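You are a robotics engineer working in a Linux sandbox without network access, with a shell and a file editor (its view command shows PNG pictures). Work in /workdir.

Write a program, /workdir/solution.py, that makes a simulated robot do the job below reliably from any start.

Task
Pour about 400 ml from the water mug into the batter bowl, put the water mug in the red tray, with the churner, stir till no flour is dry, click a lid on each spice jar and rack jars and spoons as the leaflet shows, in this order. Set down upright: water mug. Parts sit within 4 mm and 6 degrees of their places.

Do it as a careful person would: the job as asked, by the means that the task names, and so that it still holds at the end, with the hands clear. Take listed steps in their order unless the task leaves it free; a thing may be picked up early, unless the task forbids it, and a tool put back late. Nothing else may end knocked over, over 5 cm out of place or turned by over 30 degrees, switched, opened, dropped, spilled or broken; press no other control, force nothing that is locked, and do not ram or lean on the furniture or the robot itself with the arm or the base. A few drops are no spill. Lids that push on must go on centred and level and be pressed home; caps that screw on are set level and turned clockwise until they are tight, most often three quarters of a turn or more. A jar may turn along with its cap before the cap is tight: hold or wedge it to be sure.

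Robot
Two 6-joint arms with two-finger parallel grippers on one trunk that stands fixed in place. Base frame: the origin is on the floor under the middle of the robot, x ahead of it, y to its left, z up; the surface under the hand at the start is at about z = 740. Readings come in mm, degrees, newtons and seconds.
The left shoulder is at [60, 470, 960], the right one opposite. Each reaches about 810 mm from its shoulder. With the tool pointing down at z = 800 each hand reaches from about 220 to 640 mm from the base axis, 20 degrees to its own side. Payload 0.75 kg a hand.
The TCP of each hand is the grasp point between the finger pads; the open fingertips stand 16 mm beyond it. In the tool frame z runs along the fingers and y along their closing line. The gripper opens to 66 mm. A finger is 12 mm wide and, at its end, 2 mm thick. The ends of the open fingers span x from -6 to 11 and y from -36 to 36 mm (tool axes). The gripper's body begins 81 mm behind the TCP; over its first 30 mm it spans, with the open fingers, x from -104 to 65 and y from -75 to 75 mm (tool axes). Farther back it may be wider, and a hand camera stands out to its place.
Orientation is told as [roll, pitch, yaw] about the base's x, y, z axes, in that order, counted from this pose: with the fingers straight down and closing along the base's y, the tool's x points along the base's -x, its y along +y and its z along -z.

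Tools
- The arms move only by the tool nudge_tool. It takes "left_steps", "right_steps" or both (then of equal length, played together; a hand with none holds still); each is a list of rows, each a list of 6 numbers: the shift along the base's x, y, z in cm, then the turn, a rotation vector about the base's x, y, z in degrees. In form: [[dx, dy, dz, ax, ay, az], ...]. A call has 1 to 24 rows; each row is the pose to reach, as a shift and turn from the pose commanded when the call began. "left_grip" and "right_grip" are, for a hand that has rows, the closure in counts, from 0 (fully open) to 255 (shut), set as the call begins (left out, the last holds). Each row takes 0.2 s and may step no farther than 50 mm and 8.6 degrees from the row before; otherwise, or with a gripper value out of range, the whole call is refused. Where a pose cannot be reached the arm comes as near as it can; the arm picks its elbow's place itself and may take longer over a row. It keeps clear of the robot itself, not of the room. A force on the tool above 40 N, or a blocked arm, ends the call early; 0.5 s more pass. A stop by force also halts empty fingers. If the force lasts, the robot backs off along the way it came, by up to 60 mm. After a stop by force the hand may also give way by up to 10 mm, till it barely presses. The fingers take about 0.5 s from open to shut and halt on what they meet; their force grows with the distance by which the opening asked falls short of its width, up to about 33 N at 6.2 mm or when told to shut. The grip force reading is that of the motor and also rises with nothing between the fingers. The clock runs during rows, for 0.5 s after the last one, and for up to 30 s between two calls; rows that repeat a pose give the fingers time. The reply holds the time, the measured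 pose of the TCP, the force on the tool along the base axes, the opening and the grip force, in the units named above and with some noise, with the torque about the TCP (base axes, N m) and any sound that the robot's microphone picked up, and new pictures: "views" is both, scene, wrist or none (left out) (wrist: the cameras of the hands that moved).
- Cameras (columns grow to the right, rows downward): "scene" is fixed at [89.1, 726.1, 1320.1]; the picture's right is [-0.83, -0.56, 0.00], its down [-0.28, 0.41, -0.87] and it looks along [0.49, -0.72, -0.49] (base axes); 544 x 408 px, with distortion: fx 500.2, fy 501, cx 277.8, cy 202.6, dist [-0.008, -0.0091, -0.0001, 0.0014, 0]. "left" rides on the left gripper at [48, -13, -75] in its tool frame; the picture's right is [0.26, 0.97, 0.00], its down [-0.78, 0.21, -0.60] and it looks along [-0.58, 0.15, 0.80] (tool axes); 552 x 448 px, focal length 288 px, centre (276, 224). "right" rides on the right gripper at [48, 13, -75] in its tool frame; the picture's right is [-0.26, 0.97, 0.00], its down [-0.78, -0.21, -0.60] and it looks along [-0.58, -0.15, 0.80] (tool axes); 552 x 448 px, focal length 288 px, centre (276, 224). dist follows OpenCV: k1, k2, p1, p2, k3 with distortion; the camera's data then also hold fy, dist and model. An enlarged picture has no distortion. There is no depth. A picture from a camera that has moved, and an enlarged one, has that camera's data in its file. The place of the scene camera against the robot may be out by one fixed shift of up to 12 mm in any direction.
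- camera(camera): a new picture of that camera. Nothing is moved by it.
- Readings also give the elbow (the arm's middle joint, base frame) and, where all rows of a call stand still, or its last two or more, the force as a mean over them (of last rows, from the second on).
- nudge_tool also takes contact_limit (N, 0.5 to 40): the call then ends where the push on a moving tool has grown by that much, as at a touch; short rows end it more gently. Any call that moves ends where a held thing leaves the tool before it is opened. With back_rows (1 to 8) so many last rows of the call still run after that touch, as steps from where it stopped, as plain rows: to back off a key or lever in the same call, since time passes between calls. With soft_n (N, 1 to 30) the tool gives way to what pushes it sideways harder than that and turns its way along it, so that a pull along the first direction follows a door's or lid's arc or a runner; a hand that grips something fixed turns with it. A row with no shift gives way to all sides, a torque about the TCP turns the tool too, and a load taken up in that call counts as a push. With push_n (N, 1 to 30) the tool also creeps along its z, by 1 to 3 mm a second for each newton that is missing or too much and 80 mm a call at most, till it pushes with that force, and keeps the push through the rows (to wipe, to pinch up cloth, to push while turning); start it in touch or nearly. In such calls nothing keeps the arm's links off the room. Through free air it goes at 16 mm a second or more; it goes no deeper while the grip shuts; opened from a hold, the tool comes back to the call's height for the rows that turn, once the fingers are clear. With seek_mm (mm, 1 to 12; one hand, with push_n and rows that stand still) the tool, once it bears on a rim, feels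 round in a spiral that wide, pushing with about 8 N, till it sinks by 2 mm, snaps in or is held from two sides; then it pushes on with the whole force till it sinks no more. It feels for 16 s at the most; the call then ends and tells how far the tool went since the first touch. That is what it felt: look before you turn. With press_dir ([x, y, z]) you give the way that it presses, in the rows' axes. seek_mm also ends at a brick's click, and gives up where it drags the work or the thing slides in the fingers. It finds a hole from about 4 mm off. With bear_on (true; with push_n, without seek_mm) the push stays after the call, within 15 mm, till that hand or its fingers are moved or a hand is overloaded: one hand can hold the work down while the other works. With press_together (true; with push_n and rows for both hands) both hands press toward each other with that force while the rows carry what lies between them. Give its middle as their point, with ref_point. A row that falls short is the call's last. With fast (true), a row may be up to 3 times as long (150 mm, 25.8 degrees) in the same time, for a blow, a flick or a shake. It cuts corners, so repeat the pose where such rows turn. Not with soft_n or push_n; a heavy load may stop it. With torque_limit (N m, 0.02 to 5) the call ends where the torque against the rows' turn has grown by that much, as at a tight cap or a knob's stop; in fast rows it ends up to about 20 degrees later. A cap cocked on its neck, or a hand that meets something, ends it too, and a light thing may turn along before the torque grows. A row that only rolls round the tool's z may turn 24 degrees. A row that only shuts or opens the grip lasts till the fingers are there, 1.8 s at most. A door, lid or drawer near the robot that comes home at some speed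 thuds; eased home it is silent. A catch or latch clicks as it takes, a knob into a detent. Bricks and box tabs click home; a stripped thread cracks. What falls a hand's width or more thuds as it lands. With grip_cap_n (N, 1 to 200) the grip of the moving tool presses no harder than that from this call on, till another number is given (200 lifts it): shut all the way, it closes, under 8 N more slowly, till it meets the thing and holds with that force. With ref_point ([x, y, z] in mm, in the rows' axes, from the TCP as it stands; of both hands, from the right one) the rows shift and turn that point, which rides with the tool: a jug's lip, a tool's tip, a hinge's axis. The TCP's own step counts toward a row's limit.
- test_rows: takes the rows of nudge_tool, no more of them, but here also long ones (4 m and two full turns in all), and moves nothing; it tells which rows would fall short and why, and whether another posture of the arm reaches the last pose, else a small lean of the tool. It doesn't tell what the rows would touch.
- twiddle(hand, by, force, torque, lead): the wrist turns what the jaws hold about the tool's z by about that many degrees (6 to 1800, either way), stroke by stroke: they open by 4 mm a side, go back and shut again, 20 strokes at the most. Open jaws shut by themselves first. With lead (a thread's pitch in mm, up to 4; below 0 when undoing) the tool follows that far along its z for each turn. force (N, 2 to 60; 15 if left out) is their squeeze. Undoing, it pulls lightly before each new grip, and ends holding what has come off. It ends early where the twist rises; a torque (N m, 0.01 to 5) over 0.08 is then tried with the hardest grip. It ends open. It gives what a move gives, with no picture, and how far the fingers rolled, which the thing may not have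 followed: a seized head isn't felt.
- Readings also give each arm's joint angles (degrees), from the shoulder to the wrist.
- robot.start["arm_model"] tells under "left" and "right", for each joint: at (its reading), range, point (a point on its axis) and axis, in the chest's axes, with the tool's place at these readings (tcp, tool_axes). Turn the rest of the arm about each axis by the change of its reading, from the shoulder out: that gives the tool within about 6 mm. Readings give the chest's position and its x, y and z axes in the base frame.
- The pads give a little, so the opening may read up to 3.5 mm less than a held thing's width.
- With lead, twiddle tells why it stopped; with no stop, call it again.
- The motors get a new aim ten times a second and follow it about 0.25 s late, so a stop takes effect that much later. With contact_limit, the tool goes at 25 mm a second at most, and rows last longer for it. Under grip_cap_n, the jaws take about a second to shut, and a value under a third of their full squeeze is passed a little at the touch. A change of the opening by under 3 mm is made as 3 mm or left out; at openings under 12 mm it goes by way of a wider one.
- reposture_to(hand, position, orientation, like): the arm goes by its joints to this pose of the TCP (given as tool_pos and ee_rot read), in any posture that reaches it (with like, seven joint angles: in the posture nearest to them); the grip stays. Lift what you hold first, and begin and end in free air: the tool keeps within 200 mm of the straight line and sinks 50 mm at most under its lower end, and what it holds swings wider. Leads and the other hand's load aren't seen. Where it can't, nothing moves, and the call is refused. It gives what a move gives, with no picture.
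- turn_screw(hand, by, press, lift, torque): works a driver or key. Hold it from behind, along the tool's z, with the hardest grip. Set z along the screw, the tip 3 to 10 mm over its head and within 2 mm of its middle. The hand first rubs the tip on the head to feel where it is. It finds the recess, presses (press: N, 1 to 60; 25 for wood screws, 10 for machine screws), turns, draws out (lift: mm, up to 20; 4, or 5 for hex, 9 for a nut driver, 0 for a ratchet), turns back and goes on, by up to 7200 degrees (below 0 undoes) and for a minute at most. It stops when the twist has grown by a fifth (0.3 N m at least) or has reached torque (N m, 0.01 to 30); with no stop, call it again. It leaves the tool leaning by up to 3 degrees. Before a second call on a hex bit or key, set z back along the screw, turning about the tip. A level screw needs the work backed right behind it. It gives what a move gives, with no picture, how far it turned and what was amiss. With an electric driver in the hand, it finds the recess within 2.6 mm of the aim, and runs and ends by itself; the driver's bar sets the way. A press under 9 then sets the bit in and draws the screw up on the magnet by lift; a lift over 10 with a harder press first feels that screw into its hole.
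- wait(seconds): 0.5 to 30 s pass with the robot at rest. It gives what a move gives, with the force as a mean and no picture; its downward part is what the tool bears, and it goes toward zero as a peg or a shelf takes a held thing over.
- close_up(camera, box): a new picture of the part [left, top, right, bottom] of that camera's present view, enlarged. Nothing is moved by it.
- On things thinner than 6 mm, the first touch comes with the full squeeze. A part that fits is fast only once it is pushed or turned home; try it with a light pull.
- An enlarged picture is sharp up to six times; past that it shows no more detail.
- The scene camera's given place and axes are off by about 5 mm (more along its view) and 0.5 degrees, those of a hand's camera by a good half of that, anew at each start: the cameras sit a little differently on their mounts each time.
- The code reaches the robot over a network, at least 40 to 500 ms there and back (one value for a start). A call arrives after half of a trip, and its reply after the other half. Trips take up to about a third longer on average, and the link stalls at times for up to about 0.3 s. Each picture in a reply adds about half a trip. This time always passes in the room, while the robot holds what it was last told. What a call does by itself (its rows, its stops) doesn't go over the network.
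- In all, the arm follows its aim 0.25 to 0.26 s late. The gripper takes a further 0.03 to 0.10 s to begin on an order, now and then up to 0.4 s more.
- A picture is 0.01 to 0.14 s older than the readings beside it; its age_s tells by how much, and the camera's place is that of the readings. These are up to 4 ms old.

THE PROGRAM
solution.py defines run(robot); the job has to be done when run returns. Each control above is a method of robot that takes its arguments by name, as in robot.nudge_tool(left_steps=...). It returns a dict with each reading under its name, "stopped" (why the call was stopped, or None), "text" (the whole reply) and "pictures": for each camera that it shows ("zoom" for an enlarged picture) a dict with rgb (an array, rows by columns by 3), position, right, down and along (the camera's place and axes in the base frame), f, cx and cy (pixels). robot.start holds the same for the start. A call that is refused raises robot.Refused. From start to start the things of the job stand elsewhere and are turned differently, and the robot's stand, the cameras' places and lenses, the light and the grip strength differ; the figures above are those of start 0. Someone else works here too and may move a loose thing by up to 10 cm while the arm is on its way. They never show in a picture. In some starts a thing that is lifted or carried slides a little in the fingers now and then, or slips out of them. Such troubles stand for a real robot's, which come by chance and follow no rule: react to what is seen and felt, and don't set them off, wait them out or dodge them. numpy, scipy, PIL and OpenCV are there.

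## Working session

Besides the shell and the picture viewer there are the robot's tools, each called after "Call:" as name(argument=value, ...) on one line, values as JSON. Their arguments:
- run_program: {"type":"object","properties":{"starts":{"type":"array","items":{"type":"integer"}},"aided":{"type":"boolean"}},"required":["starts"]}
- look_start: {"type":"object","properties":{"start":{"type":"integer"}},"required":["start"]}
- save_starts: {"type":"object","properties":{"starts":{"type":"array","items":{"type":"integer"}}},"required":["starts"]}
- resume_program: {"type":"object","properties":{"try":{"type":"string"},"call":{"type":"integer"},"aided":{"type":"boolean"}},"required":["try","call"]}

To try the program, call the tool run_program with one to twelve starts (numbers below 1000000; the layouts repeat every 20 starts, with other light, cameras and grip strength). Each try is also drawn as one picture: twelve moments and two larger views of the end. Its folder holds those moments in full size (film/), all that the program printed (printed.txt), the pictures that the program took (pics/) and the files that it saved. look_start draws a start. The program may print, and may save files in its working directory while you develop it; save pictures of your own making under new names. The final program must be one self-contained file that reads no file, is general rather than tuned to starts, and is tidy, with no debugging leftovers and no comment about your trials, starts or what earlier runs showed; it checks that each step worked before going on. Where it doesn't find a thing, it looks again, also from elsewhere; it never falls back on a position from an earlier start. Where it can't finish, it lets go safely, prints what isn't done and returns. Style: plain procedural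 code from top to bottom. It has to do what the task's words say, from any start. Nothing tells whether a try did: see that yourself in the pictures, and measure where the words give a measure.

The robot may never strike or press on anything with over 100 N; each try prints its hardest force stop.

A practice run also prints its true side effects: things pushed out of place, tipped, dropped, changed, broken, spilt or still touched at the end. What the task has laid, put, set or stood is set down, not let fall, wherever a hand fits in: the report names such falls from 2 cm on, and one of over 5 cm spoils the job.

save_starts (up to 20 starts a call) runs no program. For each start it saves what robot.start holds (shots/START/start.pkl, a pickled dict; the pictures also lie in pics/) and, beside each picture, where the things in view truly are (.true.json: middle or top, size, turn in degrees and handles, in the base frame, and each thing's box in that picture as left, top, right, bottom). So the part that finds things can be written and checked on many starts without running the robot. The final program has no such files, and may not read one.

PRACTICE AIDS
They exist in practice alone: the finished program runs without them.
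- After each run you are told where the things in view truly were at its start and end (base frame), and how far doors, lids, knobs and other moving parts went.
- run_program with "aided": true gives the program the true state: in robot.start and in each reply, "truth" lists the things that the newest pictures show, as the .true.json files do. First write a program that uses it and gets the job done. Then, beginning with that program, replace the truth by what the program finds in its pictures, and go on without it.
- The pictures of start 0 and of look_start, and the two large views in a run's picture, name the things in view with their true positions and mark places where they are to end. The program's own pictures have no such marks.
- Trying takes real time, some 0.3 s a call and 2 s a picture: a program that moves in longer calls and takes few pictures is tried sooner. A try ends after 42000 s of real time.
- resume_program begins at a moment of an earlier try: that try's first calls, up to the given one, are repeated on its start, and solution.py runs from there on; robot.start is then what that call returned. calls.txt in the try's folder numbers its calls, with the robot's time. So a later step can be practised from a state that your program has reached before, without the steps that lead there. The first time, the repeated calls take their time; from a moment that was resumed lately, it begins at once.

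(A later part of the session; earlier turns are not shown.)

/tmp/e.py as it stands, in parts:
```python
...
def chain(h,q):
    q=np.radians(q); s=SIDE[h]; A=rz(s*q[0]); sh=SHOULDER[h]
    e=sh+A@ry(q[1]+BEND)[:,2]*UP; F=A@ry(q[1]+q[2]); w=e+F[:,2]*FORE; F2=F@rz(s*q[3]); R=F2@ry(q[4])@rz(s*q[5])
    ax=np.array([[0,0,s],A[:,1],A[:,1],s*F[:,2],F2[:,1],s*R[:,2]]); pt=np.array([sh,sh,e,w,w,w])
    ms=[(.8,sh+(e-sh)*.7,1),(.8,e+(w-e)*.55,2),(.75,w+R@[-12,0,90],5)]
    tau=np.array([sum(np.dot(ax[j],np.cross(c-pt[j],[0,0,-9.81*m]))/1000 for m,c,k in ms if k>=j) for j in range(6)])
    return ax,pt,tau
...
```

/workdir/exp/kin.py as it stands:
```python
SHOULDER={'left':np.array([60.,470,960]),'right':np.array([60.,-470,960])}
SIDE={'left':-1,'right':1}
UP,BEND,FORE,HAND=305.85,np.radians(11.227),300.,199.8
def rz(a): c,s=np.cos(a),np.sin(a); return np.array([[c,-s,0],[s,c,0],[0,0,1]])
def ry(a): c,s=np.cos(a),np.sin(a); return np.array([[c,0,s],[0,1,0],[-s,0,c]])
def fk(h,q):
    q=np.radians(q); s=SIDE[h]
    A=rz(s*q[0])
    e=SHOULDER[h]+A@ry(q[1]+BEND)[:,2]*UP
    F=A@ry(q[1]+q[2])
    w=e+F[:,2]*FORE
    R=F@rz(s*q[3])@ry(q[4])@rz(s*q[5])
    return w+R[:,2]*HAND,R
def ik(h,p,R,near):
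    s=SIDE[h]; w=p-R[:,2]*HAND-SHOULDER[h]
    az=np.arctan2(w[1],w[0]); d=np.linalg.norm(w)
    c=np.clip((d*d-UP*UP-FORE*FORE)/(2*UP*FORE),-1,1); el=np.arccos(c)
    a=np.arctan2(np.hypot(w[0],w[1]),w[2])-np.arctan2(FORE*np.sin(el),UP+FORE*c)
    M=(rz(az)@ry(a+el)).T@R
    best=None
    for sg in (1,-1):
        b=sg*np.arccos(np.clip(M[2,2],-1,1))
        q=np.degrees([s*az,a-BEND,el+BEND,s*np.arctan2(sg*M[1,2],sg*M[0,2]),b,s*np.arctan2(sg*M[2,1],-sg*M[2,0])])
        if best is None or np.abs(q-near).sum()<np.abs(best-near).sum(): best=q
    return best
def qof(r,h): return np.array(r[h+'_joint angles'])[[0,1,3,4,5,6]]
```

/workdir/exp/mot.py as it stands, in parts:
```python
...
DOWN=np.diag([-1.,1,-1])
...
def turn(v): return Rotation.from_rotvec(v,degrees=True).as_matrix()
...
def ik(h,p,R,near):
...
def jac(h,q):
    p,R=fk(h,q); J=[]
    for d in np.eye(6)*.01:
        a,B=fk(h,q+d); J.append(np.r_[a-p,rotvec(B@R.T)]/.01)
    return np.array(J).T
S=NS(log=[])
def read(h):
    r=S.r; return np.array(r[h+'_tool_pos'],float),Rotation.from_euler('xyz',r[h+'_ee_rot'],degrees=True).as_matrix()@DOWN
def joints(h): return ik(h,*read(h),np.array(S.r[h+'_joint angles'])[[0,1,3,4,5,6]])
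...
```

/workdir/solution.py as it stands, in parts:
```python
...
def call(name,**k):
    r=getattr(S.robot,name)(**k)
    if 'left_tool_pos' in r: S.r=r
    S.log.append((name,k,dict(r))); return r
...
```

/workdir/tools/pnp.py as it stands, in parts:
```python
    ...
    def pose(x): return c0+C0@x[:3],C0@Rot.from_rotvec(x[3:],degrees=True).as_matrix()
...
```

```bash
cd /workdir; cat tools/edge.py; cat tools/calib.py; cat tools/mont.py; cat tools/pnp.py
```

```text
exec(open('tools/pnp.py').read().split("if __name__")[0])
def mkview(p,c=None,C=None,table=None):
    v=dict(f=p['f'],cx=p['cx'],cy=p['cy']); v['c'],v['C']=campose(p) if c is None else (c,C)
    v['im']=cv2.GaussianBlur(p['rgb'].astype(np.float32),(0,0),.6)
    v['a'],v['b'],v['l']=chroma(p['rgb'])
    dark=(v['l']<-1.3).astype(np.uint8); dark=cv2.morphologyEx(dark,cv2.MORPH_OPEN,np.ones((5,5)))
    n,lab,st,_=cv2.connectedComponentsWithStats(dark)
    big=np.isin(lab,[i for i in range(1,n) if st[i,4]>6000]).astype(np.uint8)
    v['free']=1-cv2.dilate(big,np.ones((9,9))).astype(np.float32)
    v['obj']=np.clip(np.hypot(v['a'],v['b'])/.3,0,1)
    v['grey']=np.clip(v['a']/.25,0,1)
    v['pale']=np.clip((.8-v['a'])/.5,0,1)
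    v['wood']=1-v['pale']
    return v
def pj(v,X):
    d=(X-v['c'])@v['C']; return d[...,:2]/np.maximum(d[...,2:],1)*v['f']+[v['cx'],v['cy']]
def samp(im,uv):
    m=(uv-.5).astype(np.float32); return cv2.remap(im,m[...,0],m[...,1],cv2.INTER_LINEAR,borderMode=cv2.BORDER_REPLICATE)
def trace(v,field,X,T,O,reach,minc=.25):
    u=pj(v,X); t=pj(v,X+T*.2)-u; n=t[:,::-1]*[1,-1]/np.maximum(np.linalg.norm(t,axis=1,keepdims=True),1e-9)
    n*=np.sign(((pj(v,X+O*.2)-u)*n).sum(1))[:,None]
    s=np.arange(-reach-3,reach+3.01,.5); uv=u[:,None]+s[:,None]*n[:,None]
    rgb=samp(v['im'],uv); g=np.linalg.norm(rgb[:,2:]-rgb[:,:-2],axis=2); g=np.pad(g,((0,0),(1,1)))
    if field:
        F=samp(v[field],uv); d=F[:,3:-9]-F[:,9:-3]
    else: d=g[:,6:-6]/20
    k=(d*(1-.4*(s[6:-6]/reach)**2)).argmax(1); i=np.arange(len(k)); ok=d[i,k]>minc; k+=6
    w=k[:,None]+np.arange(-3,4); k=w[i,g[i[:,None],w].argmax(1)]
    l,m,r=g[i,k-1],g[i,k],g[i,k+1]; off=s[k]+.5*np.clip(.5*(l-r)/np.minimum(l-2*m+r,-1e-6),-1,1)
    e=u+off[:,None]*n; H,W=v['a'].shape
    ok&=(samp(v['free'],e[None])[0]>.99)&(e[:,0]>3)&(e[:,1]>3)&(e[:,0]<W-3)&(e[:,1]<H-3)
    return e,n,ok
def ring(c,r,z,a):
    o=np.c_[np.cos(a),np.sin(a),0*a]; return np.array([c[0],c[1],z])+r*o,np.c_[-o[:,1],o[:,0],0*a],o
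def seg(p,q,o,n):
    t=(np.arange(n)[:,None]+1)/(n+1); p,q=np.array(p,float),np.array(q,float)
    return p+t*(q-p),np.tile((q-p)/np.linalg.norm(q-p),(n,1)),np.tile(np.array(o,float),(n,1))
def cat(L): return [np.concatenate(x) for x in zip(*L)]
def rect(u0,u1,v0,v1,z,n,m):
    return cat([seg([u0,v0,z],[u1,v0,z],[0,-1,0],n),seg([u0,v1,z],[u1,v1,z],[0,1,0],n),seg([u0,v0,z],[u0,v1,z],[-1,0,0],m),seg([u1,v0,z],[u1,v1,z],[1,0,0],m)])
def draw(v,items,name,up=2):
    im=cv2.resize(np.clip(v['im'],0,255).astype(np.uint8)[...,::-1],None,fx=up,fy=up,interpolation=cv2.INTER_CUBIC)
    for u,col in items:
        for x in u:
            if np.abs(x).max()<5000: cv2.circle(im,(int((x[0]*up-.5)*8),int((x[1]*up-.5)*8)),8,col,-1,cv2.LINE_AA,3)
    if name: cv2.imwrite(name,im)
    return im
exec(open('tools/edge.py').read())
import sys
from scipy.sparse import lil_matrix
G=dict(lr=23.7,br=21.2,bt=43.3,bb=25.6,lu=-55.,pitch=64.,lv0=6.,lv1=-62.,lw=26.,lh=6.,ue=47.,hv0=40.,hv1=-28.,hr=23.)
def contours(kind,P,g,c,meta=None):
    if kind=='lid': return [('grey',*ring(P,g['lr'],754.5,np.linspace(0,6.283,28,endpoint=False)))]
    if kind=='jar':
        a0=np.arctan2(c[1]-P[1],c[0]-P[0]); h=np.arccos(min(1,21.2/np.hypot(c[0]-P[0],c[1]-P[1])))
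        out=[]
        for s in (1,-1):
            o=np.array([np.cos(a0+s*h),np.sin(a0+s*h),0]); q=np.array([P[0],P[1],740])+o*g['br']
            out.append(('obj',*seg(q+[0,0,g['bb']],q+[0,0,g['bt']],o,5)))
        for z in ('bt','bb'):
            X,T,O=ring(P,g['br'],740+g[z],a0+np.linspace(-.8,.8,8)*h); out.append(('',X,T,O))
        return out
    if kind=='rack':
        M=rz(np.radians(P[2])); O=np.array([P[0],P[1],740]); L=[]
        for i in (-1,0,1):
            u=g['lu']+i*g['pitch']
            for v in (g['lv0'],g['lv1']): L.append(rect(u-g['lw'],u+g['lw'],v-g['lh'],v+g['lh'],28,6,2))
        out=[('pale',*cat(L)),('wood',*seg([-159,72,28],[g['ue'],72,28],[0,1,0],14))]
        cl=(c-O)@M
        out.append(('wood',*seg([-159,-72,28],[-159,72,28],[-1,0,0],10)) if meta else ('',*seg([-159,-72,28],[-159,72,28],[-1,0,0],10)))
        out.append(('',*cat([ring([g['lu']+i*g['pitch'],v],g['hr'],28,np.r_[np.linspace(-.5,.3,3),np.linspace(2.84,3.64,3),np.linspace(4,5.4,3)]) for i in (-1,0,1) for v in (g['hv0'],g['hv1'])])))
        return [(f,X@M.T+O,T@M.T,N@M.T) for f,X,T,N in out]
def run(name):
    st,log=pickle.load(open(f'runs/{name}/log.pkl','rb')); pn=pickle.load(open('/tmp/pnp.pkl','rb'))[name]
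    objs=list({o for q in pn for o,_ in q['obs']}); rk=[t for t in st['truth'] if 'rack' in t['name']][0]
    known={tuple(t['centre'][:2]) for n,k,r in log for t in r.get('truth',[]) if 'centre' in t}
    objs=[[k,np.array(P,float),P in known] for k,P in objs]+[['rack',np.array(rk['centre'][:2]+[rk['yaw']]),True]]
    X0={h:np.median([o['x'] for o in pn if o['h']==h],0) for h in SIDE}
    V=[]; last=st
    for n,k,r in log:
        if 'left_tool_pos' in r: last=r
        if n=='camera':
            h=k['camera']; p=r['pictures'][h]; v=mkview(p); v['c0'],v['C0']=v['c'],v['C']; v['h']=h
            v['pt'],v['Rt']=pose_of(last,h); v['q']=ik(h,v['pt'],v['Rt'],qof(last,h)); v['x']=X0[h].copy(); v['F']=last[h+'_wrist_force']
            for o in pn:
                if np.allclose(o['c0'],v['c0']) and o['n']>4: v['x']=o['x'].copy()
            V.append(v)
    def setp(v,x): v['c']=v['c0']+v['C0']@x[:3]; v['C']=v['C0']@Rot.from_rotvec(x[3:],degrees=True).as_matrix()
    def measure(v,reach):
        v['m']=[]
        for j,(k,P,_) in enumerate(objs):
            if k=='jar' and (np.hypot(*(v['c'][:2]-P))/(v['c'][2]-780)<.45 or reach>6): continue
            cs=contours(k,P,G,v['c']); m=[]
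            for f,X,T,O in cs:
                e,n,ok=trace(v,f,X,T,O,reach if f else min(reach,2)); ok&=((X-v['c'])@v['C'])[:,2]>30
                if not f and reach>4: ok[:]=False
                m.append((e,n,ok))
            e,n,ok=cat(m)
            if ok.mean()>(.2 if k=='rack' else .6): v['m'].append((j,e[ok],n[ok],ok))
    def rv(v,Ps,g):
        return np.concatenate([((pj(v,np.concatenate([c[1] for c in contours(objs[j][0],Ps[j],g,v['c'])])[ok])-e)*n).sum(1)*(.5 if objs[j][0]=='jar' else 1) for j,e,n,ok in v['m']]+[np.zeros(0)])
    def jac(f,x,h=.02):
        r=f(x); return r,np.array([(f(x+d)-r)/h for d in np.eye(len(x))*h]).T
    for v in V:
        for reach in (12,8,5,3):
            setp(v,v['x']); measure(v,reach)
            def f(x): setp(v,x); return rv(v,[o[1] for o in objs],G)
            for it in range(3):
                r,J=jac(f,v['x']); w=1/(1+(r/(reach/4))**2); Pm=np.diag([1/9]*3+[1]*3)*3
                v['x']=v['x']-np.linalg.solve(J.T@(J*w[:,None])+Pm,J.T@(w*r)+Pm@(v['x']-X0[v['h']]))
    keys=list(G); y0=np.concatenate([o[1] for o in objs]+[[G[k] for k in keys]]); y=y0.copy(); idx=np.cumsum([0]+[len(o[1]) for o in objs])
    pri=np.concatenate([[1/.3**2 if o[2] else 1e-3]*len(o[1]) for o in objs]+[[.1]*len(keys)])*4
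    for it in range(4):
        H=np.diag(pri); gq=pri*(y-y0); keep=[]
        for v in V:
            setp(v,v['x']); measure(v,2.5)
            def f(z): setp(v,z[:6]); yy=z[6:]; return rv(v,[yy[idx[j]:idx[j+1]] for j in range(len(objs))],dict(zip(keys,yy[idx[-1]:])))
            r,J=jac(f,np.r_[v['x'],y]); w=1/(1+(r/.4)**2)/.3**2; A=J.T@(J*w[:,None]); b=J.T@(w*r)
            Pm=np.diag([1/400]*3+[1/9]*3); Ai=np.linalg.inv(A[:6,:6]+Pm); b[:6]+=Pm@(v['x']-X0[v['h']])
            H+=A[6:,6:]-A[6:,:6]@Ai@A[:6,6:]; gq+=b[6:]-A[6:,:6]@Ai@b[:6]; keep.append((Ai,A[:6,6:],b[:6])); v['sd']=np.sqrt(np.diag(Ai)); v['info']=A[:6,:6]; v['med']=np.median(abs(r)) if len(r) else 9
        dy=-np.linalg.solve(H,gq); y+=dy
        for v,(Ai,Bm,b) in zip(V,keep): v['x']=v['x']-Ai@(b+Bm@dy); setp(v,v['x'])
        for j,o in enumerate(objs): o[1]=y[idx[j]:idx[j+1]].copy()
        G.update(zip(keys,y[idx[-1]:]))
    print(name,{k:round(float(x),2) for k,x in G.items()}); print([(o[0],(o[1]-y0[idx[j]:idx[j+1]]).round(1).tolist()) for j,o in enumerate(objs)])
    ims=[draw(v,[(np.concatenate([m[1] for m in v['m']]+[np.zeros((0,2))]),(0,0,255))],None,1) for v in V[:6]]
    cv2.imwrite('view/a.png',np.vstack([np.hstack(ims[:3]),np.hstack(ims[3:])]))
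    pickle.dump([{k:x for k,x in v.items() if k in 'c C c0 C0 h pt Rt q x sd info med F'.split()} for v in V],open(f'runs/{name}/poses.pkl','wb'))
    print('med',np.round([v['med'] for v in V],2))
for n in sys.argv[1:]: run(n)
import sys,cv2,numpy as np
# usage: mont.py out cols file[:r]...
out,cols=sys.argv[1],int(sys.argv[2]); ims=[]
gam=1.0; sc=1.0
for f in sys.argv[3:]:
    if f.startswith('g='): gam=float(f[2:]); continue
    if f.startswith('s='): sc=float(f[2:]); continue
    im=cv2.imread(f.split(':')[0])
    if f.endswith(':r'): im=im[::-1,::-1]
    im=(255*(im/255.)**gam).astype(np.uint8)
    if sc!=1: im=cv2.resize(im,None,fx=sc,fy=sc,interpolation=cv2.INTER_AREA)
    ims.append(im)
H=max(i.shape[0] for i in ims); W=max(i.shape[1] for i in ims)
rows=(len(ims)+cols-1)//cols
o=np.zeros((rows*H,cols*W,3),np.uint8)
for k,i in enumerate(ims): o[k//cols*H:k//cols*H+i.shape[0],k%cols*W:k%cols*W+i.shape[1]]=i
cv2.imwrite(out,o)
exec(open('exp/lib0.py').read()); exec(open('exp/kin.py').read())
from scipy.optimize import least_squares
np.set_printoptions(precision=2,suppress=True,linewidth=200)
def chroma(rgb,s=0.7):
    im=cv2.GaussianBlur(rgb.astype(np.float32),(0,0),s)+4
    L=np.log(im); a=L[...,0]-L[...,1]; b=L[...,2]-L[...,1]; l=L[...,1]
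    m=(a<-.08)&(b<-.03)&(b>-.6)&(l>np.log(50))
    for i in range(2):
        t=[np.median(x[m]) for x in (a,b,l)]
        m=(abs(a-t[0])<.08)&(abs(b-t[1])<.08)&(l>t[2]-.5)
    return a-t[0],b-t[1],l-t[2]
A=np.linspace(0,2*np.pi,48,endpoint=False); CIRC=np.c_[np.cos(A),np.sin(A),0*A]
def shape(kind): return CIRC*23.5+[0,0,754.5] if kind=='lid' else np.r_[CIRC*19+[0,0,743],CIRC*21+[0,0,767],CIRC*21+[0,0,783],CIRC*19+[0,0,786]]
def blobs(p):
    a,b,l=chroma(p['rgb'])
    m=((a>.11)|(b<-.35)).astype(np.uint8); m=cv2.morphologyEx(m,cv2.MORPH_OPEN,np.ones((3,3)))
    cs,_=cv2.findContours(m,cv2.RETR_EXTERNAL,cv2.CHAIN_APPROX_NONE); out=[]
    for c in cs:
        x,y,w,h=cv2.boundingRect(c); ar=cv2.contourArea(c)
        if ar<150 or x==0 or y==0 or x+w>=552 or y+h>=448 or ar<.93*cv2.contourArea(cv2.convexHull(c)) or max(w,h)>2.2*min(w,h): continue
        M=cv2.moments(cv2.convexHull(c)); out.append([M['m10']/M['m00']+.5,M['m01']/M['m00']+.5,np.sqrt(M['m00']/np.pi)+.5])
    return np.array(out).reshape(-1,3)
def campose(p): return np.array(p['position']),orth(np.c_[p['right'],p['down'],p['along']])
def orth(M): u,_,v=np.linalg.svd(M); return u@v
def pred(c,C,p,kind,xy):
    d=(shape(kind)+[xy[0],xy[1],0]-c)@C
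    if d[:,2].min()<20: return np.array([1e4,1e4,1])
    u=d[:,:2]/d[:,2:]*p['f']+[p['cx'],p['cy']]
    M=cv2.moments(cv2.convexHull(u.astype(np.float32))); return np.array([M['m10']/M['m00'],M['m01']/M['m00'],np.sqrt(M['m00']/np.pi)])
def solve(p,objs,x0):
    c0,C0=campose(p); B=p.setdefault('B',blobs(p))
    if len(B)<4: return None
    def pose(x): return c0+C0@x[:3],C0@Rot.from_rotvec(x[3:],degrees=True).as_matrix()
    x=x0.copy()
    for gate in (35,12,5):
        P=np.array([pred(*pose(x),p,*o) for o in objs]); D=np.linalg.norm(P[:,None,:2]-B[None,:,:2],axis=2)+3*abs(P[:,None,2]-B[None,:,2])*(gate>5)
        pairs=[(i,D[i].argmin()) for i in range(len(objs)) if D[i].min()<gate and D[:,D[i].argmin()].argmin()==i]
        if len(pairs)<4: return None
        def res(x): return np.r_[np.concatenate([(pred(*pose(x),p,*objs[i])-B[j])*[1,1,.3] for i,j in pairs]),(x[:3]-x0[:3])/20]
        x=least_squares(res,x,loss='soft_l1',f_scale=1,diff_step=None,x_scale=1,jac=lambda x:np.array([(res(x+d)-res(x-d))/.2 for d in np.eye(6)*.1]).T).x
    return x,*pose(x),np.sqrt(np.mean(res(x)[:-3]**2)),pairs
if __name__=='__main__':
  import sys
  allo={}
  for run in sys.argv[1:]:
    st,log=pickle.load(open(f'runs/{run}/log.pkl','rb'))
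    T={(('lid' if 'lid' in t['name'] else 'jar'),tuple(t['centre'][:2])) for n,k,r in log for t in r.get('truth',[]) if 'jar' in t['name']}
    objs=list(T); X0={'left':np.zeros(6),'right':np.zeros(6)}
    for rep in range(3):
      last=st; out=[]; extra=[]
      for n,k,r in log:
        if 'left_tool_pos' in r: last=r
        if n=='camera':
            h=k['camera']; p=r['pictures'][h]; s=solve(p,objs,X0[h])
            if s is None: continue
            x,c,C,err,pairs=s; c0,C0=campose(p); pt,Rt=pose_of(last,h)
            dR=C@C0.T; ptrue=c+dR@(pt-c0)
            if err>1.2: continue
            for j,b in enumerate(p['B']):
                if j not in [q for _,q in pairs] and len(pairs)>4:
                    d=C@[(b[0]-p['cx'])/p['f'],(b[1]-p['cy'])/p['f'],1]; X=c+d*(754.5-c[2])/d[2]
                    if abs(pred(c,C,p,'lid',X)[2]/b[2]-1)<.07: extra.append(X[:2])
            out.append(dict(h=h,q=ik(h,pt,Rt,qof(last,h)),pt=pt,Rt=Rt,ptrue=ptrue,dR=dR,n=len(pairs),c=c,C=C,c0=c0,C0=C0,x=x,err=err,obs=[(objs[i],p['B'][j]) for i,j in pairs],p={a:b for a,b in p.items() if a!='rgb'}))
      for h in X0:
          xs=[o['x'] for o in out if o['h']==h]
          if xs: X0[h]=np.median(xs,0)
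      extra=np.array(extra)
      for e in extra:
          near=extra[np.linalg.norm(extra-e,axis=1)<6]
          if len(near)>=3 and min(np.linalg.norm(e-o[1]) for o in objs)>40: objs.append(('lid',tuple(np.median(near,0))))
    print(run,len(objs),len(out),X0)
    for o in out:
        rv=Rot.from_matrix(o['dR']).as_rotvec(degrees=True)
        if run==sys.argv[1] or o['n']>6: print(o['h'][0],o['q'].round(0),'dTCP',(o['ptrue']-o['pt']).round(1),'rot base',rv.round(1),'tool',(o['Rt'].T@rv).round(1),round(o['err'],2),o['n'])
    allo[run]=out
  pickle.dump(allo,open('/tmp/pnp.pkl','wb'))
```

View /workdir/start0/pics/000_scene.png

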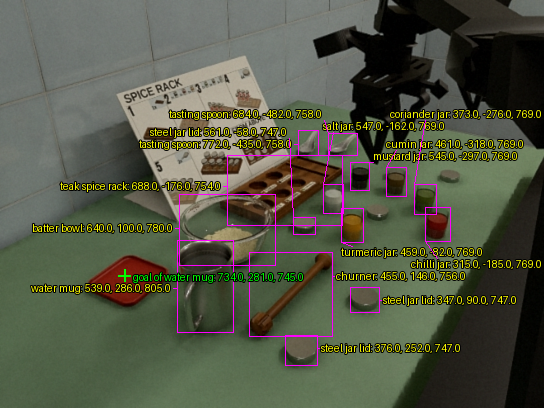

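```bash
cd /workdir; cat exp/e4.py; cat /tmp/e.py | head -60
```

```text
def run(robot):
    init(robot); h='right'
    q0=ik(h,np.array([480,-430,850.]),tool_R(5),joints(h))
    jmove(h,(joints(h)+q0)/2+[0,-8,0,0,0,0]); jmove(h,q0)
    for j in range(6):
        out=[]; st=[.2,.3,.3,.2,.2,.2][j]; q=q0.copy(); a=joints(h)[j]
        for s in [1]*8+[-1]*12+[1]*4:
            q[j]+=s*st; send(h,[q]); out.append(q[j]-joints(h)[j])
        print(j,np.array(out))
    for d in ([2,3,3,3,3,3],[-2,-3,-3,-3,-3,-3],[2,-3,3,-3,3,-3]):
        jmove(h,q0+d); jmove(h,q0); print('after',d,q0-joints(h))
        for w in (1,2,5): call('wait',seconds=w); print('   wait',w,q0-joints(h))
    # press on the table with shut fingers
    jmove(h,q0,right_grip=255)
    for z in [800,775,765,760,756,752,748,744,740,735,730,720,710,700,710,720,730,740,750,760,770]:
        q=ik(h,np.array([480,-430,z*1.]),tool_R(5),q0); r=send(h,[(q+qcmd(h))/2,q,q,q])
        print(z,read(h)[0],'lag',q-joints(h),r.get('right_mean force'),r['right_torque'],r['stopped'])
    q=ik(h,np.array([480,-430,735.]),tool_R(5),q0); qa=qcmd(h)
    r=send(h,[qa+(q-qa)*t for t in np.linspace(.1,1,10)],contact_limit=5); print(r['text'][:700])
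    r=call('nudge_tool',right_steps=[[0]*6]*3); print(read(h)[0],r['right_mean force'])
    for i in range(4):
        r=call('nudge_tool',right_steps=[[0,0,.4,0,0,0]]*3); print(read(h)[0],r['right_mean force'])
    r=call('nudge_tool',right_steps=[[0,0,4,0,0,0]]*3); print(read(h)[0],r['right_mean force'])
    dump()
exec(open('tools/edge.py').read())
def chain(h,q):
    q=np.radians(q); s=SIDE[h]; A=rz(s*q[0]); sh=SHOULDER[h]
    e=sh+A@ry(q[1]+BEND)[:,2]*UP; F=A@ry(q[1]+q[2]); w=e+F[:,2]*FORE; F2=F@rz(s*q[3]); R=F2@ry(q[4])@rz(s*q[5])
    ax=np.array([[0,0,s],A[:,1],A[:,1],s*F[:,2],F2[:,1],s*R[:,2]]); pt=np.array([sh,sh,e,w,w,w])
    ms=[(.8,sh+(e-sh)*.7,1),(.8,e+(w-e)*.55,2),(.75,w+R@[-12,0,90],5)]
    tau=np.array([sum(np.dot(ax[j],np.cross(c-pt[j],[0,0,-9.81*m]))/1000 for m,c,k in ms if k>=j) for j in range(6)])
    return ax,pt,tau
for name in ['005_start0','005_start6','005_start12']:
  VV=pickle.load(open(f'runs/{name}/poses.pkl','rb'))
  for h in ['right','left']:
    V=[v for v in VV if v['h']==h and v['sd'][3:].max()<.25]
    def cols(v,spec):
        ax,pt,tau=chain(h,v['q']); J=np.array([np.r_[v['C0'].T@np.cross(a,v['c0']-p)*np.pi/180,v['C0'].T@a] for a,p in zip(ax,pt)]).T
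        L=[np.eye(6)]
        if 'o' in spec: L.append(J[:,:5])
        if 'g' in spec: L.append((J*tau)[:,1:5])
        if 'b' in spec: L.append((J*np.tanh(tau/.03))[:,3:5])
        if 's' in spec: L.append(J*np.radians(v['q']))
        if 'B' in spec: L+= [np.r_[v['C0'].T,np.zeros((3,3))],np.array([np.r_[v['C0'].T@np.cross(a,v['c0']-SHOULDER[h])*np.pi/180,v['C0'].T@a] for a in np.eye(3)[:2]]).T]
        return np.hstack(L)
    for spec in ['','o','og','ogb','ogs','ogB']:
        A=[cols(v,spec) for v in V]; Wt=[np.linalg.inv(np.linalg.inv(v['info'])*4+np.diag([.1]*3+[.002]*3)) for v in V]
        H=sum(a.T@w@a for a,w in zip(A,Wt)); H+=np.eye(len(H))*.05; th=np.linalg.solve(H,sum(a.T@w@v['x'] for a,w,v in zip(A,Wt,V)))
        E=np.array([v['x']-a@th for a,v in zip(A,V)]); chi=np.mean([e@w@e for e,w in zip(E,Wt)])/6
        print(name[4:],h[0],len(V),spec.ljust(4),'chi %.1f'%chi,np.sqrt((E**2).mean(0)), th.round(2) if spec in('og','ogb') else '')
        if spec=='og' and name=='005_start6' and h=='right':
            for v,e in zip(V,E): print('    ',v['q'].round(0),e.round(2),chain(h,v['q'])[2].round(2)[1:5])
```

```bash
cd /workdir; cat > /tmp/kp.py <<'EOF'
exec(open('exp/mot.py').read())
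exec(open('/tmp/e.py').read().split('for name')[0].split('\n',1)[1])
st,log=pickle.load(open('runs/007_start0/log.pkl','rb'))
S.r=st; h='right'; cmd=(read(h)[0]+[0,0,6],DOWN)
rows=[]
for n,k,r in log:
    S.r=r
    if n=='nudge_tool':
        s=np.array(k[h+'_steps'][-1]); cmd=(cmd[0]+s[:3]*10,turn(s[3:])@cmd[1])
    if r['stopped']: break
    q=joints(h); qc=ik(h,*cmd,q); J=jac(h,q)
    F=np.array(r.get(h+'_mean force',r[h+'_wrist_force'])); T=np.array(r[h+'_torque'])
    tau=J[:3].T@F*57.3/1000+J[3:].T@T
    rows.append(np.r_[qc-q,tau,chain(h,q)[2]])
rows=np.array(rows)
for j in range(6):
    A=np.c_[rows[:,j],np.ones(len(rows))]; c=np.linalg.lstsq(A,rows[:,6+j],rcond=None)[0]
    print(j,c,'rms',np.std(rows[:,6+j]-A@c).round(3),'zero at lag',(-c[1]/c[0]).round(2),'grav',rows[:,12+j].mean().round(2),'lag range',rows[:,j].min().round(2),rows[:,j].max().round(2))
print(rows[-14:,:12])
EOF
python /tmp/kp.py; head -c 2500 runs/007_start0/printed.txt
```

```text
0 [-0.47  0.04] rms 0.192 zero at lag 0.09 grav 0.0 lag range -0.16 0.43
1 [-2.12 -1.21] rms 0.864 zero at lag -0.57 grav 6.57 lag range -1.72 1.89
2 [-2.25 -1.15] rms 0.764 zero at lag -0.51 grav 2.95 lag range -1.17 0.49
3 [-0.16 -0.08] rms 0.086 zero at lag -0.47 grav -0.0 lag range -0.88 0.01
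4 [-1.44  0.09] rms 0.474 zero at lag 0.06 grav 0.08 lag range -1.58 0.56
5 [-0.04  0.02] rms 0.03 zero at lag 0.59 grav 0.0 lag range 0.05 1.02
[[  0.27  -1.52  -0.18  -0.76   0.42   0.62  -0.31   0.16  -2.02  -0.07  -1.57   0.02]
 [ -0.08   0.01  -1.17   0.01  -0.04   0.82   0.05   0.15   1.87  -0.09   1.34  -0.07]
 [ -0.08  -0.1   -1.06   0.     0.06   0.52   0.09   0.27   1.94  -0.02   1.26  -0.03]
 [ -0.04  -0.11  -0.89   0.     0.01   0.56   0.03   0.23   1.6    0.     1.06   0.01]
 [ -0.    -0.21  -0.68  -0.12  -0.01   0.56   0.08   0.1    1.21  -0.04   0.82  -0.03]
 [ -0.03  -0.2   -0.77  -0.36   0.17   0.57   0.03  -0.     0.83   0.07   0.72   0.05]
 [  0.    -0.03  -0.48  -0.4    0.31   0.66  -0.    -1.06  -0.94  -0.05  -0.07  -0.03]
 [ -0.01  -0.01  -0.36  -0.42   0.17   0.69  -0.05  -0.97  -0.9   -0.07  -0.13  -0.03]
 [ -0.01  -0.02  -0.23  -0.43  -0.05   0.8    0.08  -0.96  -0.65   0.01   0.01  -0.02]
 [  0.01  -0.    -0.44  -0.44   0.14   0.83   0.13  -1.02  -0.63  -0.02   0.05  -0.04]
 [ -0.     0.26  -0.32  -0.44  -0.34   0.82  -0.06  -3.23  -0.79  -0.06   0.64  -0.02]
 [  0.01   0.83  -0.41  -0.44  -0.73   0.83  -0.02  -5.43  -0.49   0.     1.55  -0.02]
 [  0.03   1.32  -0.38  -0.44  -1.25   0.85   0.01  -8.48  -0.39   0.03   2.6    0.  ]
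 [  0.07   1.89  -0.51  -0.44  -1.58   0.89  -0.02 -11.5   -0.72  -0.01   3.36  -0.01]]
0 [ 0.06  0.28  0.43  0.24  0.29  0.28  0.31  0.27  0.   -0.09 -0.12 -0.    0.11 -0.02 -0.02 -0.07 -0.16 -0.13 -0.02 -0.15  0.1   0.3   0.31  0.33]
1 [-0.15  0.15  0.05 -0.07  0.03  0.14 -0.09  0.21 -0.1  -0.41 -0.71 -1.03 -1.28 -1.43 -1.6  -1.69 -1.44 -1.54 -1.7  -1.53 -1.18 -0.9  -0.58 -0.3 ]
2 [-0.13 -0.02 -0.17 -0.24 -0.39 -0.26 -0.02 -0.38 -0.71 -0.9  -0.98 -1.17 -0.75 -0.85 -0.93 -0.68 -0.55 -0.68 -0.95 -0.84 -0.36 -0.13 -0.25 -0.29]
3 [-0.28 -0.08 -0.36 -0.16 -0.32 -0.12 -0.41 -0.21 -0.41 -0.49 -0.69 -0.29 -0.49 -0.69 -0.88 -0.36 -0.56 -0.76 -0.36 -0.56 -0.36 -0.16 -0.32 -0.24]
4 [ 0.18  0.38  0.33  0.54  0.22  0.43  0.54  0.35  0.03 -0.16 -0.37  0.18 -0.02 -0.23 -0.09 -0.18 -0.28 -0.18 -0.38  0.01  0.22  0.27  0.35  0.03]
5 [0.62 0.82 0.73 0.93 0.83 0.84 0.76 0.96 0.75 0.55 0.35 0.64 0.44 0.24 0.44 0.24 0.33 0.23 0.42 0.22 0.52 0.62 0.53 0.73]
after [2, 3, 3, 3, 3, 3] [-0.06 -1.71 -0.66 -0.5  -0.02  0.32]
   wait 1 [-0.06 -1.69 -0.51 -0.49  0.    0.51]
   wait 2 [-0.04 -1.64 -0.35 -0.48 -0.11  0.53]
   wait 5 [-0.02 -1.47 -0.26 -0.48 -0.07  0.54]
after [-2, -3, -3, -3, -3, -3] [ 0.04  0.03 -0.34 -0.36  0.52  0.64]
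   wait 1 [ 0.02  0.01 -0.47 -0.36  0.56  0.62]
   wait 2 [ 0.04 -0.1  -0.47 -0.36  0.47  0.64]
   wait 5 [ 0.02 -0.16 -0.56 -0.36  0.42  0.61]
after [2, -3, 3, -3, 3, -3] [-0.08  0.01 -1.17  0.01 -0.04  0.82]
   wait 1 [-0.08 -0.1  -1.06  0.    0.06  0.52]
   wait 2 [-0.04 -0.11 -0.89  0.    0.01  0.56]
   wait 5 [-0.   -0.21 -0.68 -0.12 -0.01  0.56]
800 [ 477.6 -429.2  797.9] lag [ 0.   -0.03 -0.48 -0.4   0.31  0.66] [1.57, 0.08, 2.5] [-0.05, 0.24, 0.03] None
775 [ 477.9 -429.1  773.6] lag [-0.01 -0.01 -0.36 -0.42  0.17  0.69] [1.62, -0.04, 2.05] [-0.05, 0.19, 0.03] None
765 [ 478.  -429.1  764. ] lag [-0.01 -0.02 -0.23 -0.43 -0.05  0.8 ] [0.84, 0.22, 2.31] [-0.01, 0.18, 0.02] None
760 [ 477.2 -429.3  758.4] lag [ 0.01 -0.   -0.44 -0.44  0.14  0.83] [0.7, 0.29, 2.54] [-0.06, 0.19, 0.04] None
756 [ 477.3 -429.2  756.8] lag [-0.    0.26 -0.32 -0.44 -0.34  0.82] [-2.0, -0.39, 9.21] [-0.05, 0.22, 0.02] None
752 [ 477.4 -429.3  756.7] lag [ 0.01  0.83 -0.41 -0.44 -0.73  0.83] [-6.13, -0.7, 16.64] [0.01, 0.3, 0.02] None
748 [ 477.6 -429.4  756.4] lag [ 0.03  1.32 -0.38 -0.44 -1.25  0.85] [-10.9, -1.04, 26.42] [-0.01, 0.38, 0.0] None
744 [ 477.6 -429.7  756.1] lag [ 0.07  1.89 -0.51 -0.44 -1.58  0.89] [-14.25, -1.45, 35.49] [-0.04, 0.47, 0.01] None
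740 [ 477.5 -428.5  756.8] lag [-0.09  2.55 -0.56 -0.44 -2.2   1.03] None [-0.02, 0.15, 0.01] st
```

```bash
cd /workdir; mkdir -p parts; cat > parts/a_head.py <<'EOF'
"""Pour, stir, close the spice jars and fill the rack.

Lengths are in mm and angles in degrees, in the robot's base frame.
"""
from types import SimpleNamespace as Record

import cv2
import numpy as np
from scipy.spatial.transform import Rotation

TABLE = 740.0
UP = np.array([0.0, 0.0, 1.0])

state = Record()


class Trouble(Exception):
    """A step did not work out."""


# ---------------------------------------------------------------- geometry

def rot_z(angle):
    c, s = np.cos(np.radians(angle)), np.sin(np.radians(angle))
    return np.array([[c, -s, 0], [s, c, 0], [0, 0, 1]])


def rot_y(angle):
    c, s = np.cos(np.radians(angle)), np.sin(np.radians(angle))
    return np.array([[c, 0, s], [0, 1, 0], [-s, 0, c]])


def turn(vector):
    return Rotation.from_rotvec(vector, degrees=True).as_matrix()


def turn_vector(matrix):
    return Rotation.from_matrix(matrix).as_rotvec(degrees=True)


def heading(vector):
    return np.degrees(np.arctan2(vector[1], vector[0]))


def direction(angle):
    return rot_z(angle)[:, 0]


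def wrap(angle, period=360):
    return (angle + period / 2) % period - period / 2


def length(vector):
    return np.linalg.norm(vector, axis=-1)


def unit(vector):
    return vector / np.maximum(length(vector), 1e-9)[..., None]


def at(place, height):
    """The point this high above the table over a place."""
    return np.array([place[0], place[1], TABLE + height])


def apart(a, b):
    return float(np.hypot(a[0] - b[0], a[1] - b[1]))


def slopes(function, x, step):
    """A function's value and its Jacobian by finite differences."""
    value = function(x)
    return value, np.array([(function(x + d) - value) / step for d in np.eye(len(x)) * step]).T

EOF
cat > parts/b_arm.py <<'EOF'

# -------------------------------------------------------------- kinematics

SHOULDER = {'left': np.array([60.0, 470, 960]), 'right': np.array([60.0, -470, 960])}
SIDE = {'left': -1, 'right': 1}
UPPER_ARM, ELBOW_BEND, FOREARM, HAND = 305.85, 11.227, 300.0, 199.8
JOINT_MIN = np.array([-170, -100, 19, -170, -100, -170])
JOINT_MAX = np.array([170, 67, 172, 170, 122, 170])
POINTING_DOWN = np.diag([-1.0, 1, -1])
FULL_GAP = 66.0


def tool_axes(azimuth, tilt=0, roll=0):
    """Tool axes: tilted from straight down toward the azimuth, then rolled about the fingers."""
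    return rot_z(azimuth) @ rot_y(-tilt) @ POINTING_DOWN @ rot_z(roll)


def links(hand, q):
    """Elbow, wrist and tool axes of the nominal arm."""
    waist = rot_z(SIDE[hand] * q[0])
    elbow = SHOULDER[hand] + waist @ rot_y(q[1] + ELBOW_BEND)[:, 2] * UPPER_ARM
    forearm = waist @ rot_y(q[1] + q[2])
    axes = forearm @ rot_z(SIDE[hand] * q[3]) @ rot_y(q[4]) @ rot_z(SIDE[hand] * q[5])
    return elbow, elbow + forearm[:, 2] * FOREARM, axes


def nominal_pose(hand, q):
    _, wrist, axes = links(hand, q)
    return wrist + axes[:, 2] * HAND, axes


def nominal_joints(hand, point, axes, near):
    """Elbow-up joint angles for a pose, with the wrist nearest to `near`."""
    side = SIDE[hand]
    wrist = point - axes[:, 2] * HAND - SHOULDER[hand]
    bend = np.arccos(np.clip((wrist @ wrist - UPPER_ARM ** 2 - FOREARM ** 2) / (2 * UPPER_ARM * FOREARM), -1, 1))
    lift = np.degrees(np.arctan2(np.hypot(wrist[0], wrist[1]), wrist[2])
                      - np.arctan2(FOREARM * np.sin(bend), UPPER_ARM + FOREARM * np.cos(bend)))
    bend = np.degrees(bend)
    m = (rot_z(heading(wrist)) @ rot_y(lift + bend)).T @ axes
    choices = [np.array([side * heading(wrist), lift - ELBOW_BEND, bend + ELBOW_BEND,
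                         side * heading(s * m[:, 2]), s * np.degrees(np.arccos(np.clip(m[2, 2], -1, 1))),
                         side * heading([-s * m[2, 0], s * m[2, 1]])]) for s in (1, -1)]
    return min(choices, key=lambda q: abs(q[3] - near[3]))


def tool_pose(hand, q=None, errors=None):
    """Where the tool truly is. The errors: joint offsets, shift and tilt of the arm's base."""
    arm = state.arms[hand]
    errors = arm.errors if errors is None else errors
    point, axes = nominal_pose(hand, (arm.q if q is None else q) + errors[:6])
    tilt = turn([errors[9], errors[10], 0])
    return SHOULDER[hand] + errors[6:9] + tilt @ (point - SHOULDER[hand]), tilt @ axes


def joints_for(hand, point, axes, near=np.zeros(6)):
    """The joint readings at which the tool truly has this pose."""
    errors = state.arms[hand].errors
    back = turn([errors[9], errors[10], 0]).T
    point = SHOULDER[hand] + back @ (point - SHOULDER[hand] - errors[6:9])
    return nominal_joints(hand, point, back @ axes, near) - errors[:6]


def within_limits(q):
    return bool(np.all(q > JOINT_MIN) and np.all(q < JOINT_MAX))


def azimuth_to(hand, place):
    return heading(np.asarray(place)[:2] - SHOULDER[hand][:2])


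# ------------------------------------------------------------------ motion

JOINT_PLAY = np.array([0.15, 0.8, 0.35, 0.17, 0.3, 0.17])
JOINT_STILL = np.array([0.03, 0.08, 0.05, 0.07, 0.07, 0.2])


def sag(hand, q):
    """How far the shoulder and elbow give under the arm's own weight."""
    elbow, wrist, axes = links(hand, q)
    e, w, t = [(p - SHOULDER[hand]) @ direction(SIDE[hand] * q[0]) / 1000
               for p in (elbow, wrist, wrist + 90 * axes[:, 2])]
    beyond_elbow = 7.8 * 0.55 * (w - e) + 7.4 * (t - e)
    return np.array([0, 0.15 * (beyond_elbow + (7.8 * 1.7 + 7.4) * e), 0.06 * beyond_elbow, 0, 0, 0])


def read_pose(reply, hand):
    axes = Rotation.from_euler('xyz', reply[hand + '_ee_rot'], degrees=True).as_matrix() @ POINTING_DOWN
    return np.array(reply[hand + '_tool_pos'], float), axes


def take_readings(reply):
    state.reply = reply
    for hand, arm in state.arms.items():
        arm.q = np.array(reply[hand + '_joint angles'], float)[[0, 1, 3, 4, 5, 6]]
        finer = nominal_joints(hand, *read_pose(reply, hand), arm.q)
        arm.q = np.where(abs(finer - arm.q) < 0.12, (finer + arm.q) / 2, arm.q)
        arm.gap = float(reply[hand + '_finger_gap'])
        arm.force = np.array(reply.get(hand + '_mean force') or reply[hand + '_wrist_force'], float)
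    return reply


def command(hand, aims, gap=None, **options):
    """Send joint aims as rows of one call."""
    arm = state.arms[hand]
    point, axes = arm.aim
    poses = [nominal_pose(hand, q) for q in aims]
    options[hand + '_steps'] = [np.r_[(p - point) / 10, turn_vector(r @ axes.T)].tolist() for p, r in poses]
    if gap is not None:
        options[hand + '_grip'] = int(round(255 * (1 - np.clip(gap / FULL_GAP, 0, 1))))
    reply = take_readings(state.robot.nudge_tool(**options))
    arm.aim = read_pose(reply, hand) if reply['stopped'] else poses[-1]
    arm.aim_q = arm.q if reply['stopped'] else aims[-1]
    return reply


def follow(hand, path, **options):
    """Run through joint readings, leading each joint by the lag it shows in its direction of travel."""
    arm = state.arms[hand]
    for first in range(0, len(path), 23):
        start = anchor = arm.q
        aim, sense, aims = arm.aim_q, np.zeros(6), []
        for q in path[first:first + 23]:
            moves = abs(q - anchor) > JOINT_STILL
            sense = np.where(moves, np.sign(q - anchor), sense)
            anchor = np.where(moves, q, anchor)
            lead = np.where(sense > 0, arm.lag[1], arm.lag[0]) - sag(hand, q)
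            aim = np.where(sense != 0, q + lead, aim)
            aims.append(aim)
        reply = command(hand, aims + [aim], **options)
        if reply['stopped']:
            raise Trouble('the %s arm was stopped: %s' % (hand, reply['stopped']))
        miss = np.clip(q - arm.q, -0.8, 0.8) * (sense != 0)
        weight = np.where(abs(q - start) > 1, 0.5, 0.7)
        arm.lag += weight * miss * np.array([np.where(sense < 0, 1, 0.4), np.where(sense > 0, 1, 0.4)])
        arm.lag[1] = np.maximum(arm.lag[1], arm.lag[0] + JOINT_PLAY * 0.6)
    return reply


def eased(count):
    t = np.arange(1, count + 1) / count
    return t * t * (3 - 2 * t)


def row_count(hand, path, speed):
    poses = [nominal_pose(hand, q) for q in path]
    way = sum(max(length(b[0] - a[0]) / 24, length(turn_vector(b[1] @ a[1].T)) / 4.2)
              for a, b in zip(poses, poses[1:]))
    return int(np.ceil(way / speed)) + 1


def swing(hand, goal, speed=1.0, **options):
    """Move evenly in joint space."""
    start = state.arms[hand].q
    count = row_count(hand, np.linspace(start, goal, 7), speed)
    return follow(hand, [start + t * (goal - start) for t in eased(count)], **options)


def start_arms(robot):
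    state.robot = robot
    state.arms = {hand: Record(errors=np.zeros(17), lag=np.array([-JOINT_PLAY, JOINT_PLAY])) for hand in SIDE}
    take_readings(robot.start)
    for hand, arm in state.arms.items():
        point, axes = read_pose(robot.start, hand)
        picture = robot.start['pictures'][hand]
        arm.mount = (axes.T @ (picture['position'] - point), axes.T @ camera_axes(picture))
        arm.aim = (point + 10 * UP, POINTING_DOWN)
        arm.aim_q = nominal_joints(hand, *arm.aim, arm.q)
        take_readings(robot.reposture_to(hand=hand, position=arm.aim[0].tolist(), orientation=[0, 0, 0]))


def camera_axes(picture):
    u, _, v = np.linalg.svd(np.c_[picture['right'], picture['down'], picture['along']])
    return u @ v

EOF
cat > parts/dbg.py <<'EOF'

# ---- development harness
import pickle, time, traceback, os
np.set_printoptions(precision=2, suppress=True, linewidth=200)
LOG = []
class Proxy:
    def __init__(s, r): s._r = r; s.start = r.start; s.Refused = r.Refused; s.n = 0
    def __getattr__(s, name):
        f = getattr(s._r, name)
        def g(**k):
            r = f(**k); s.n += 1
            d = dict(r)
            if d.get('pictures'):
                d['pictures'] = {c: dict(p, rgb=cv2.imencode('.png', np.ascontiguousarray(p['rgb']))[1]) for c, p in d['pictures'].items()}
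            LOG.append((name, k, d)); return r
        return g
def dump(robot): pickle.dump((dict(robot.start), LOG), open('log.pkl', 'wb'))
EOF
cat > exp/e5.py <<'EOF'
def run(robot):
    robot=Proxy(robot); start_arms(robot); rng=np.random.default_rng(1)
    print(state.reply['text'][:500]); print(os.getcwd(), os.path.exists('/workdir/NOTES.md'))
    for h in ('right','left'):
        arm=state.arms[h]; print('lag0',arm.aim_q-arm.q, sag(h,arm.q))
        for i in range(9):
            az=SIDE[h]*rng.uniform(-15,25); r=rng.uniform(280,540); p=SHOULDER[h]+direction(az)*r; p[2]=960
            R=tool_axes(az,rng.uniform(0,30),rng.uniform(-60,60)); out=[]
            swing(h,joints_for(h,p,R))
            def err(): return rot_z(az).T@(tool_pose(h)[0]-p)
            out.append(err())
            p0=p.copy(); p=p-[0,0,60]; follow(h,[joints_for(h,p0+(p-p0)*t,R) for t in eased(6)]); out.append(err())
            for k in range(3): follow(h,[joints_for(h,p,R)]); out.append(err())
            for k in range(3): p=p-[0,0,3]; follow(h,[joints_for(h,p,R)]); out.append(err())
            print(' '.join('[%4.1f %4.1f %4.1f]'%tuple(e) for e in out))
        print(arm.lag)
        swing(h,joints_for(h,SHOULDER[h]+[250,0,100],tool_axes(0)))
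    dump(robot)
EOF
cat parts/a_head.py parts/b_arm.py parts/dbg.py exp/e5.py > solution.py; python -c "import solution"
```

```text
(no output)
```

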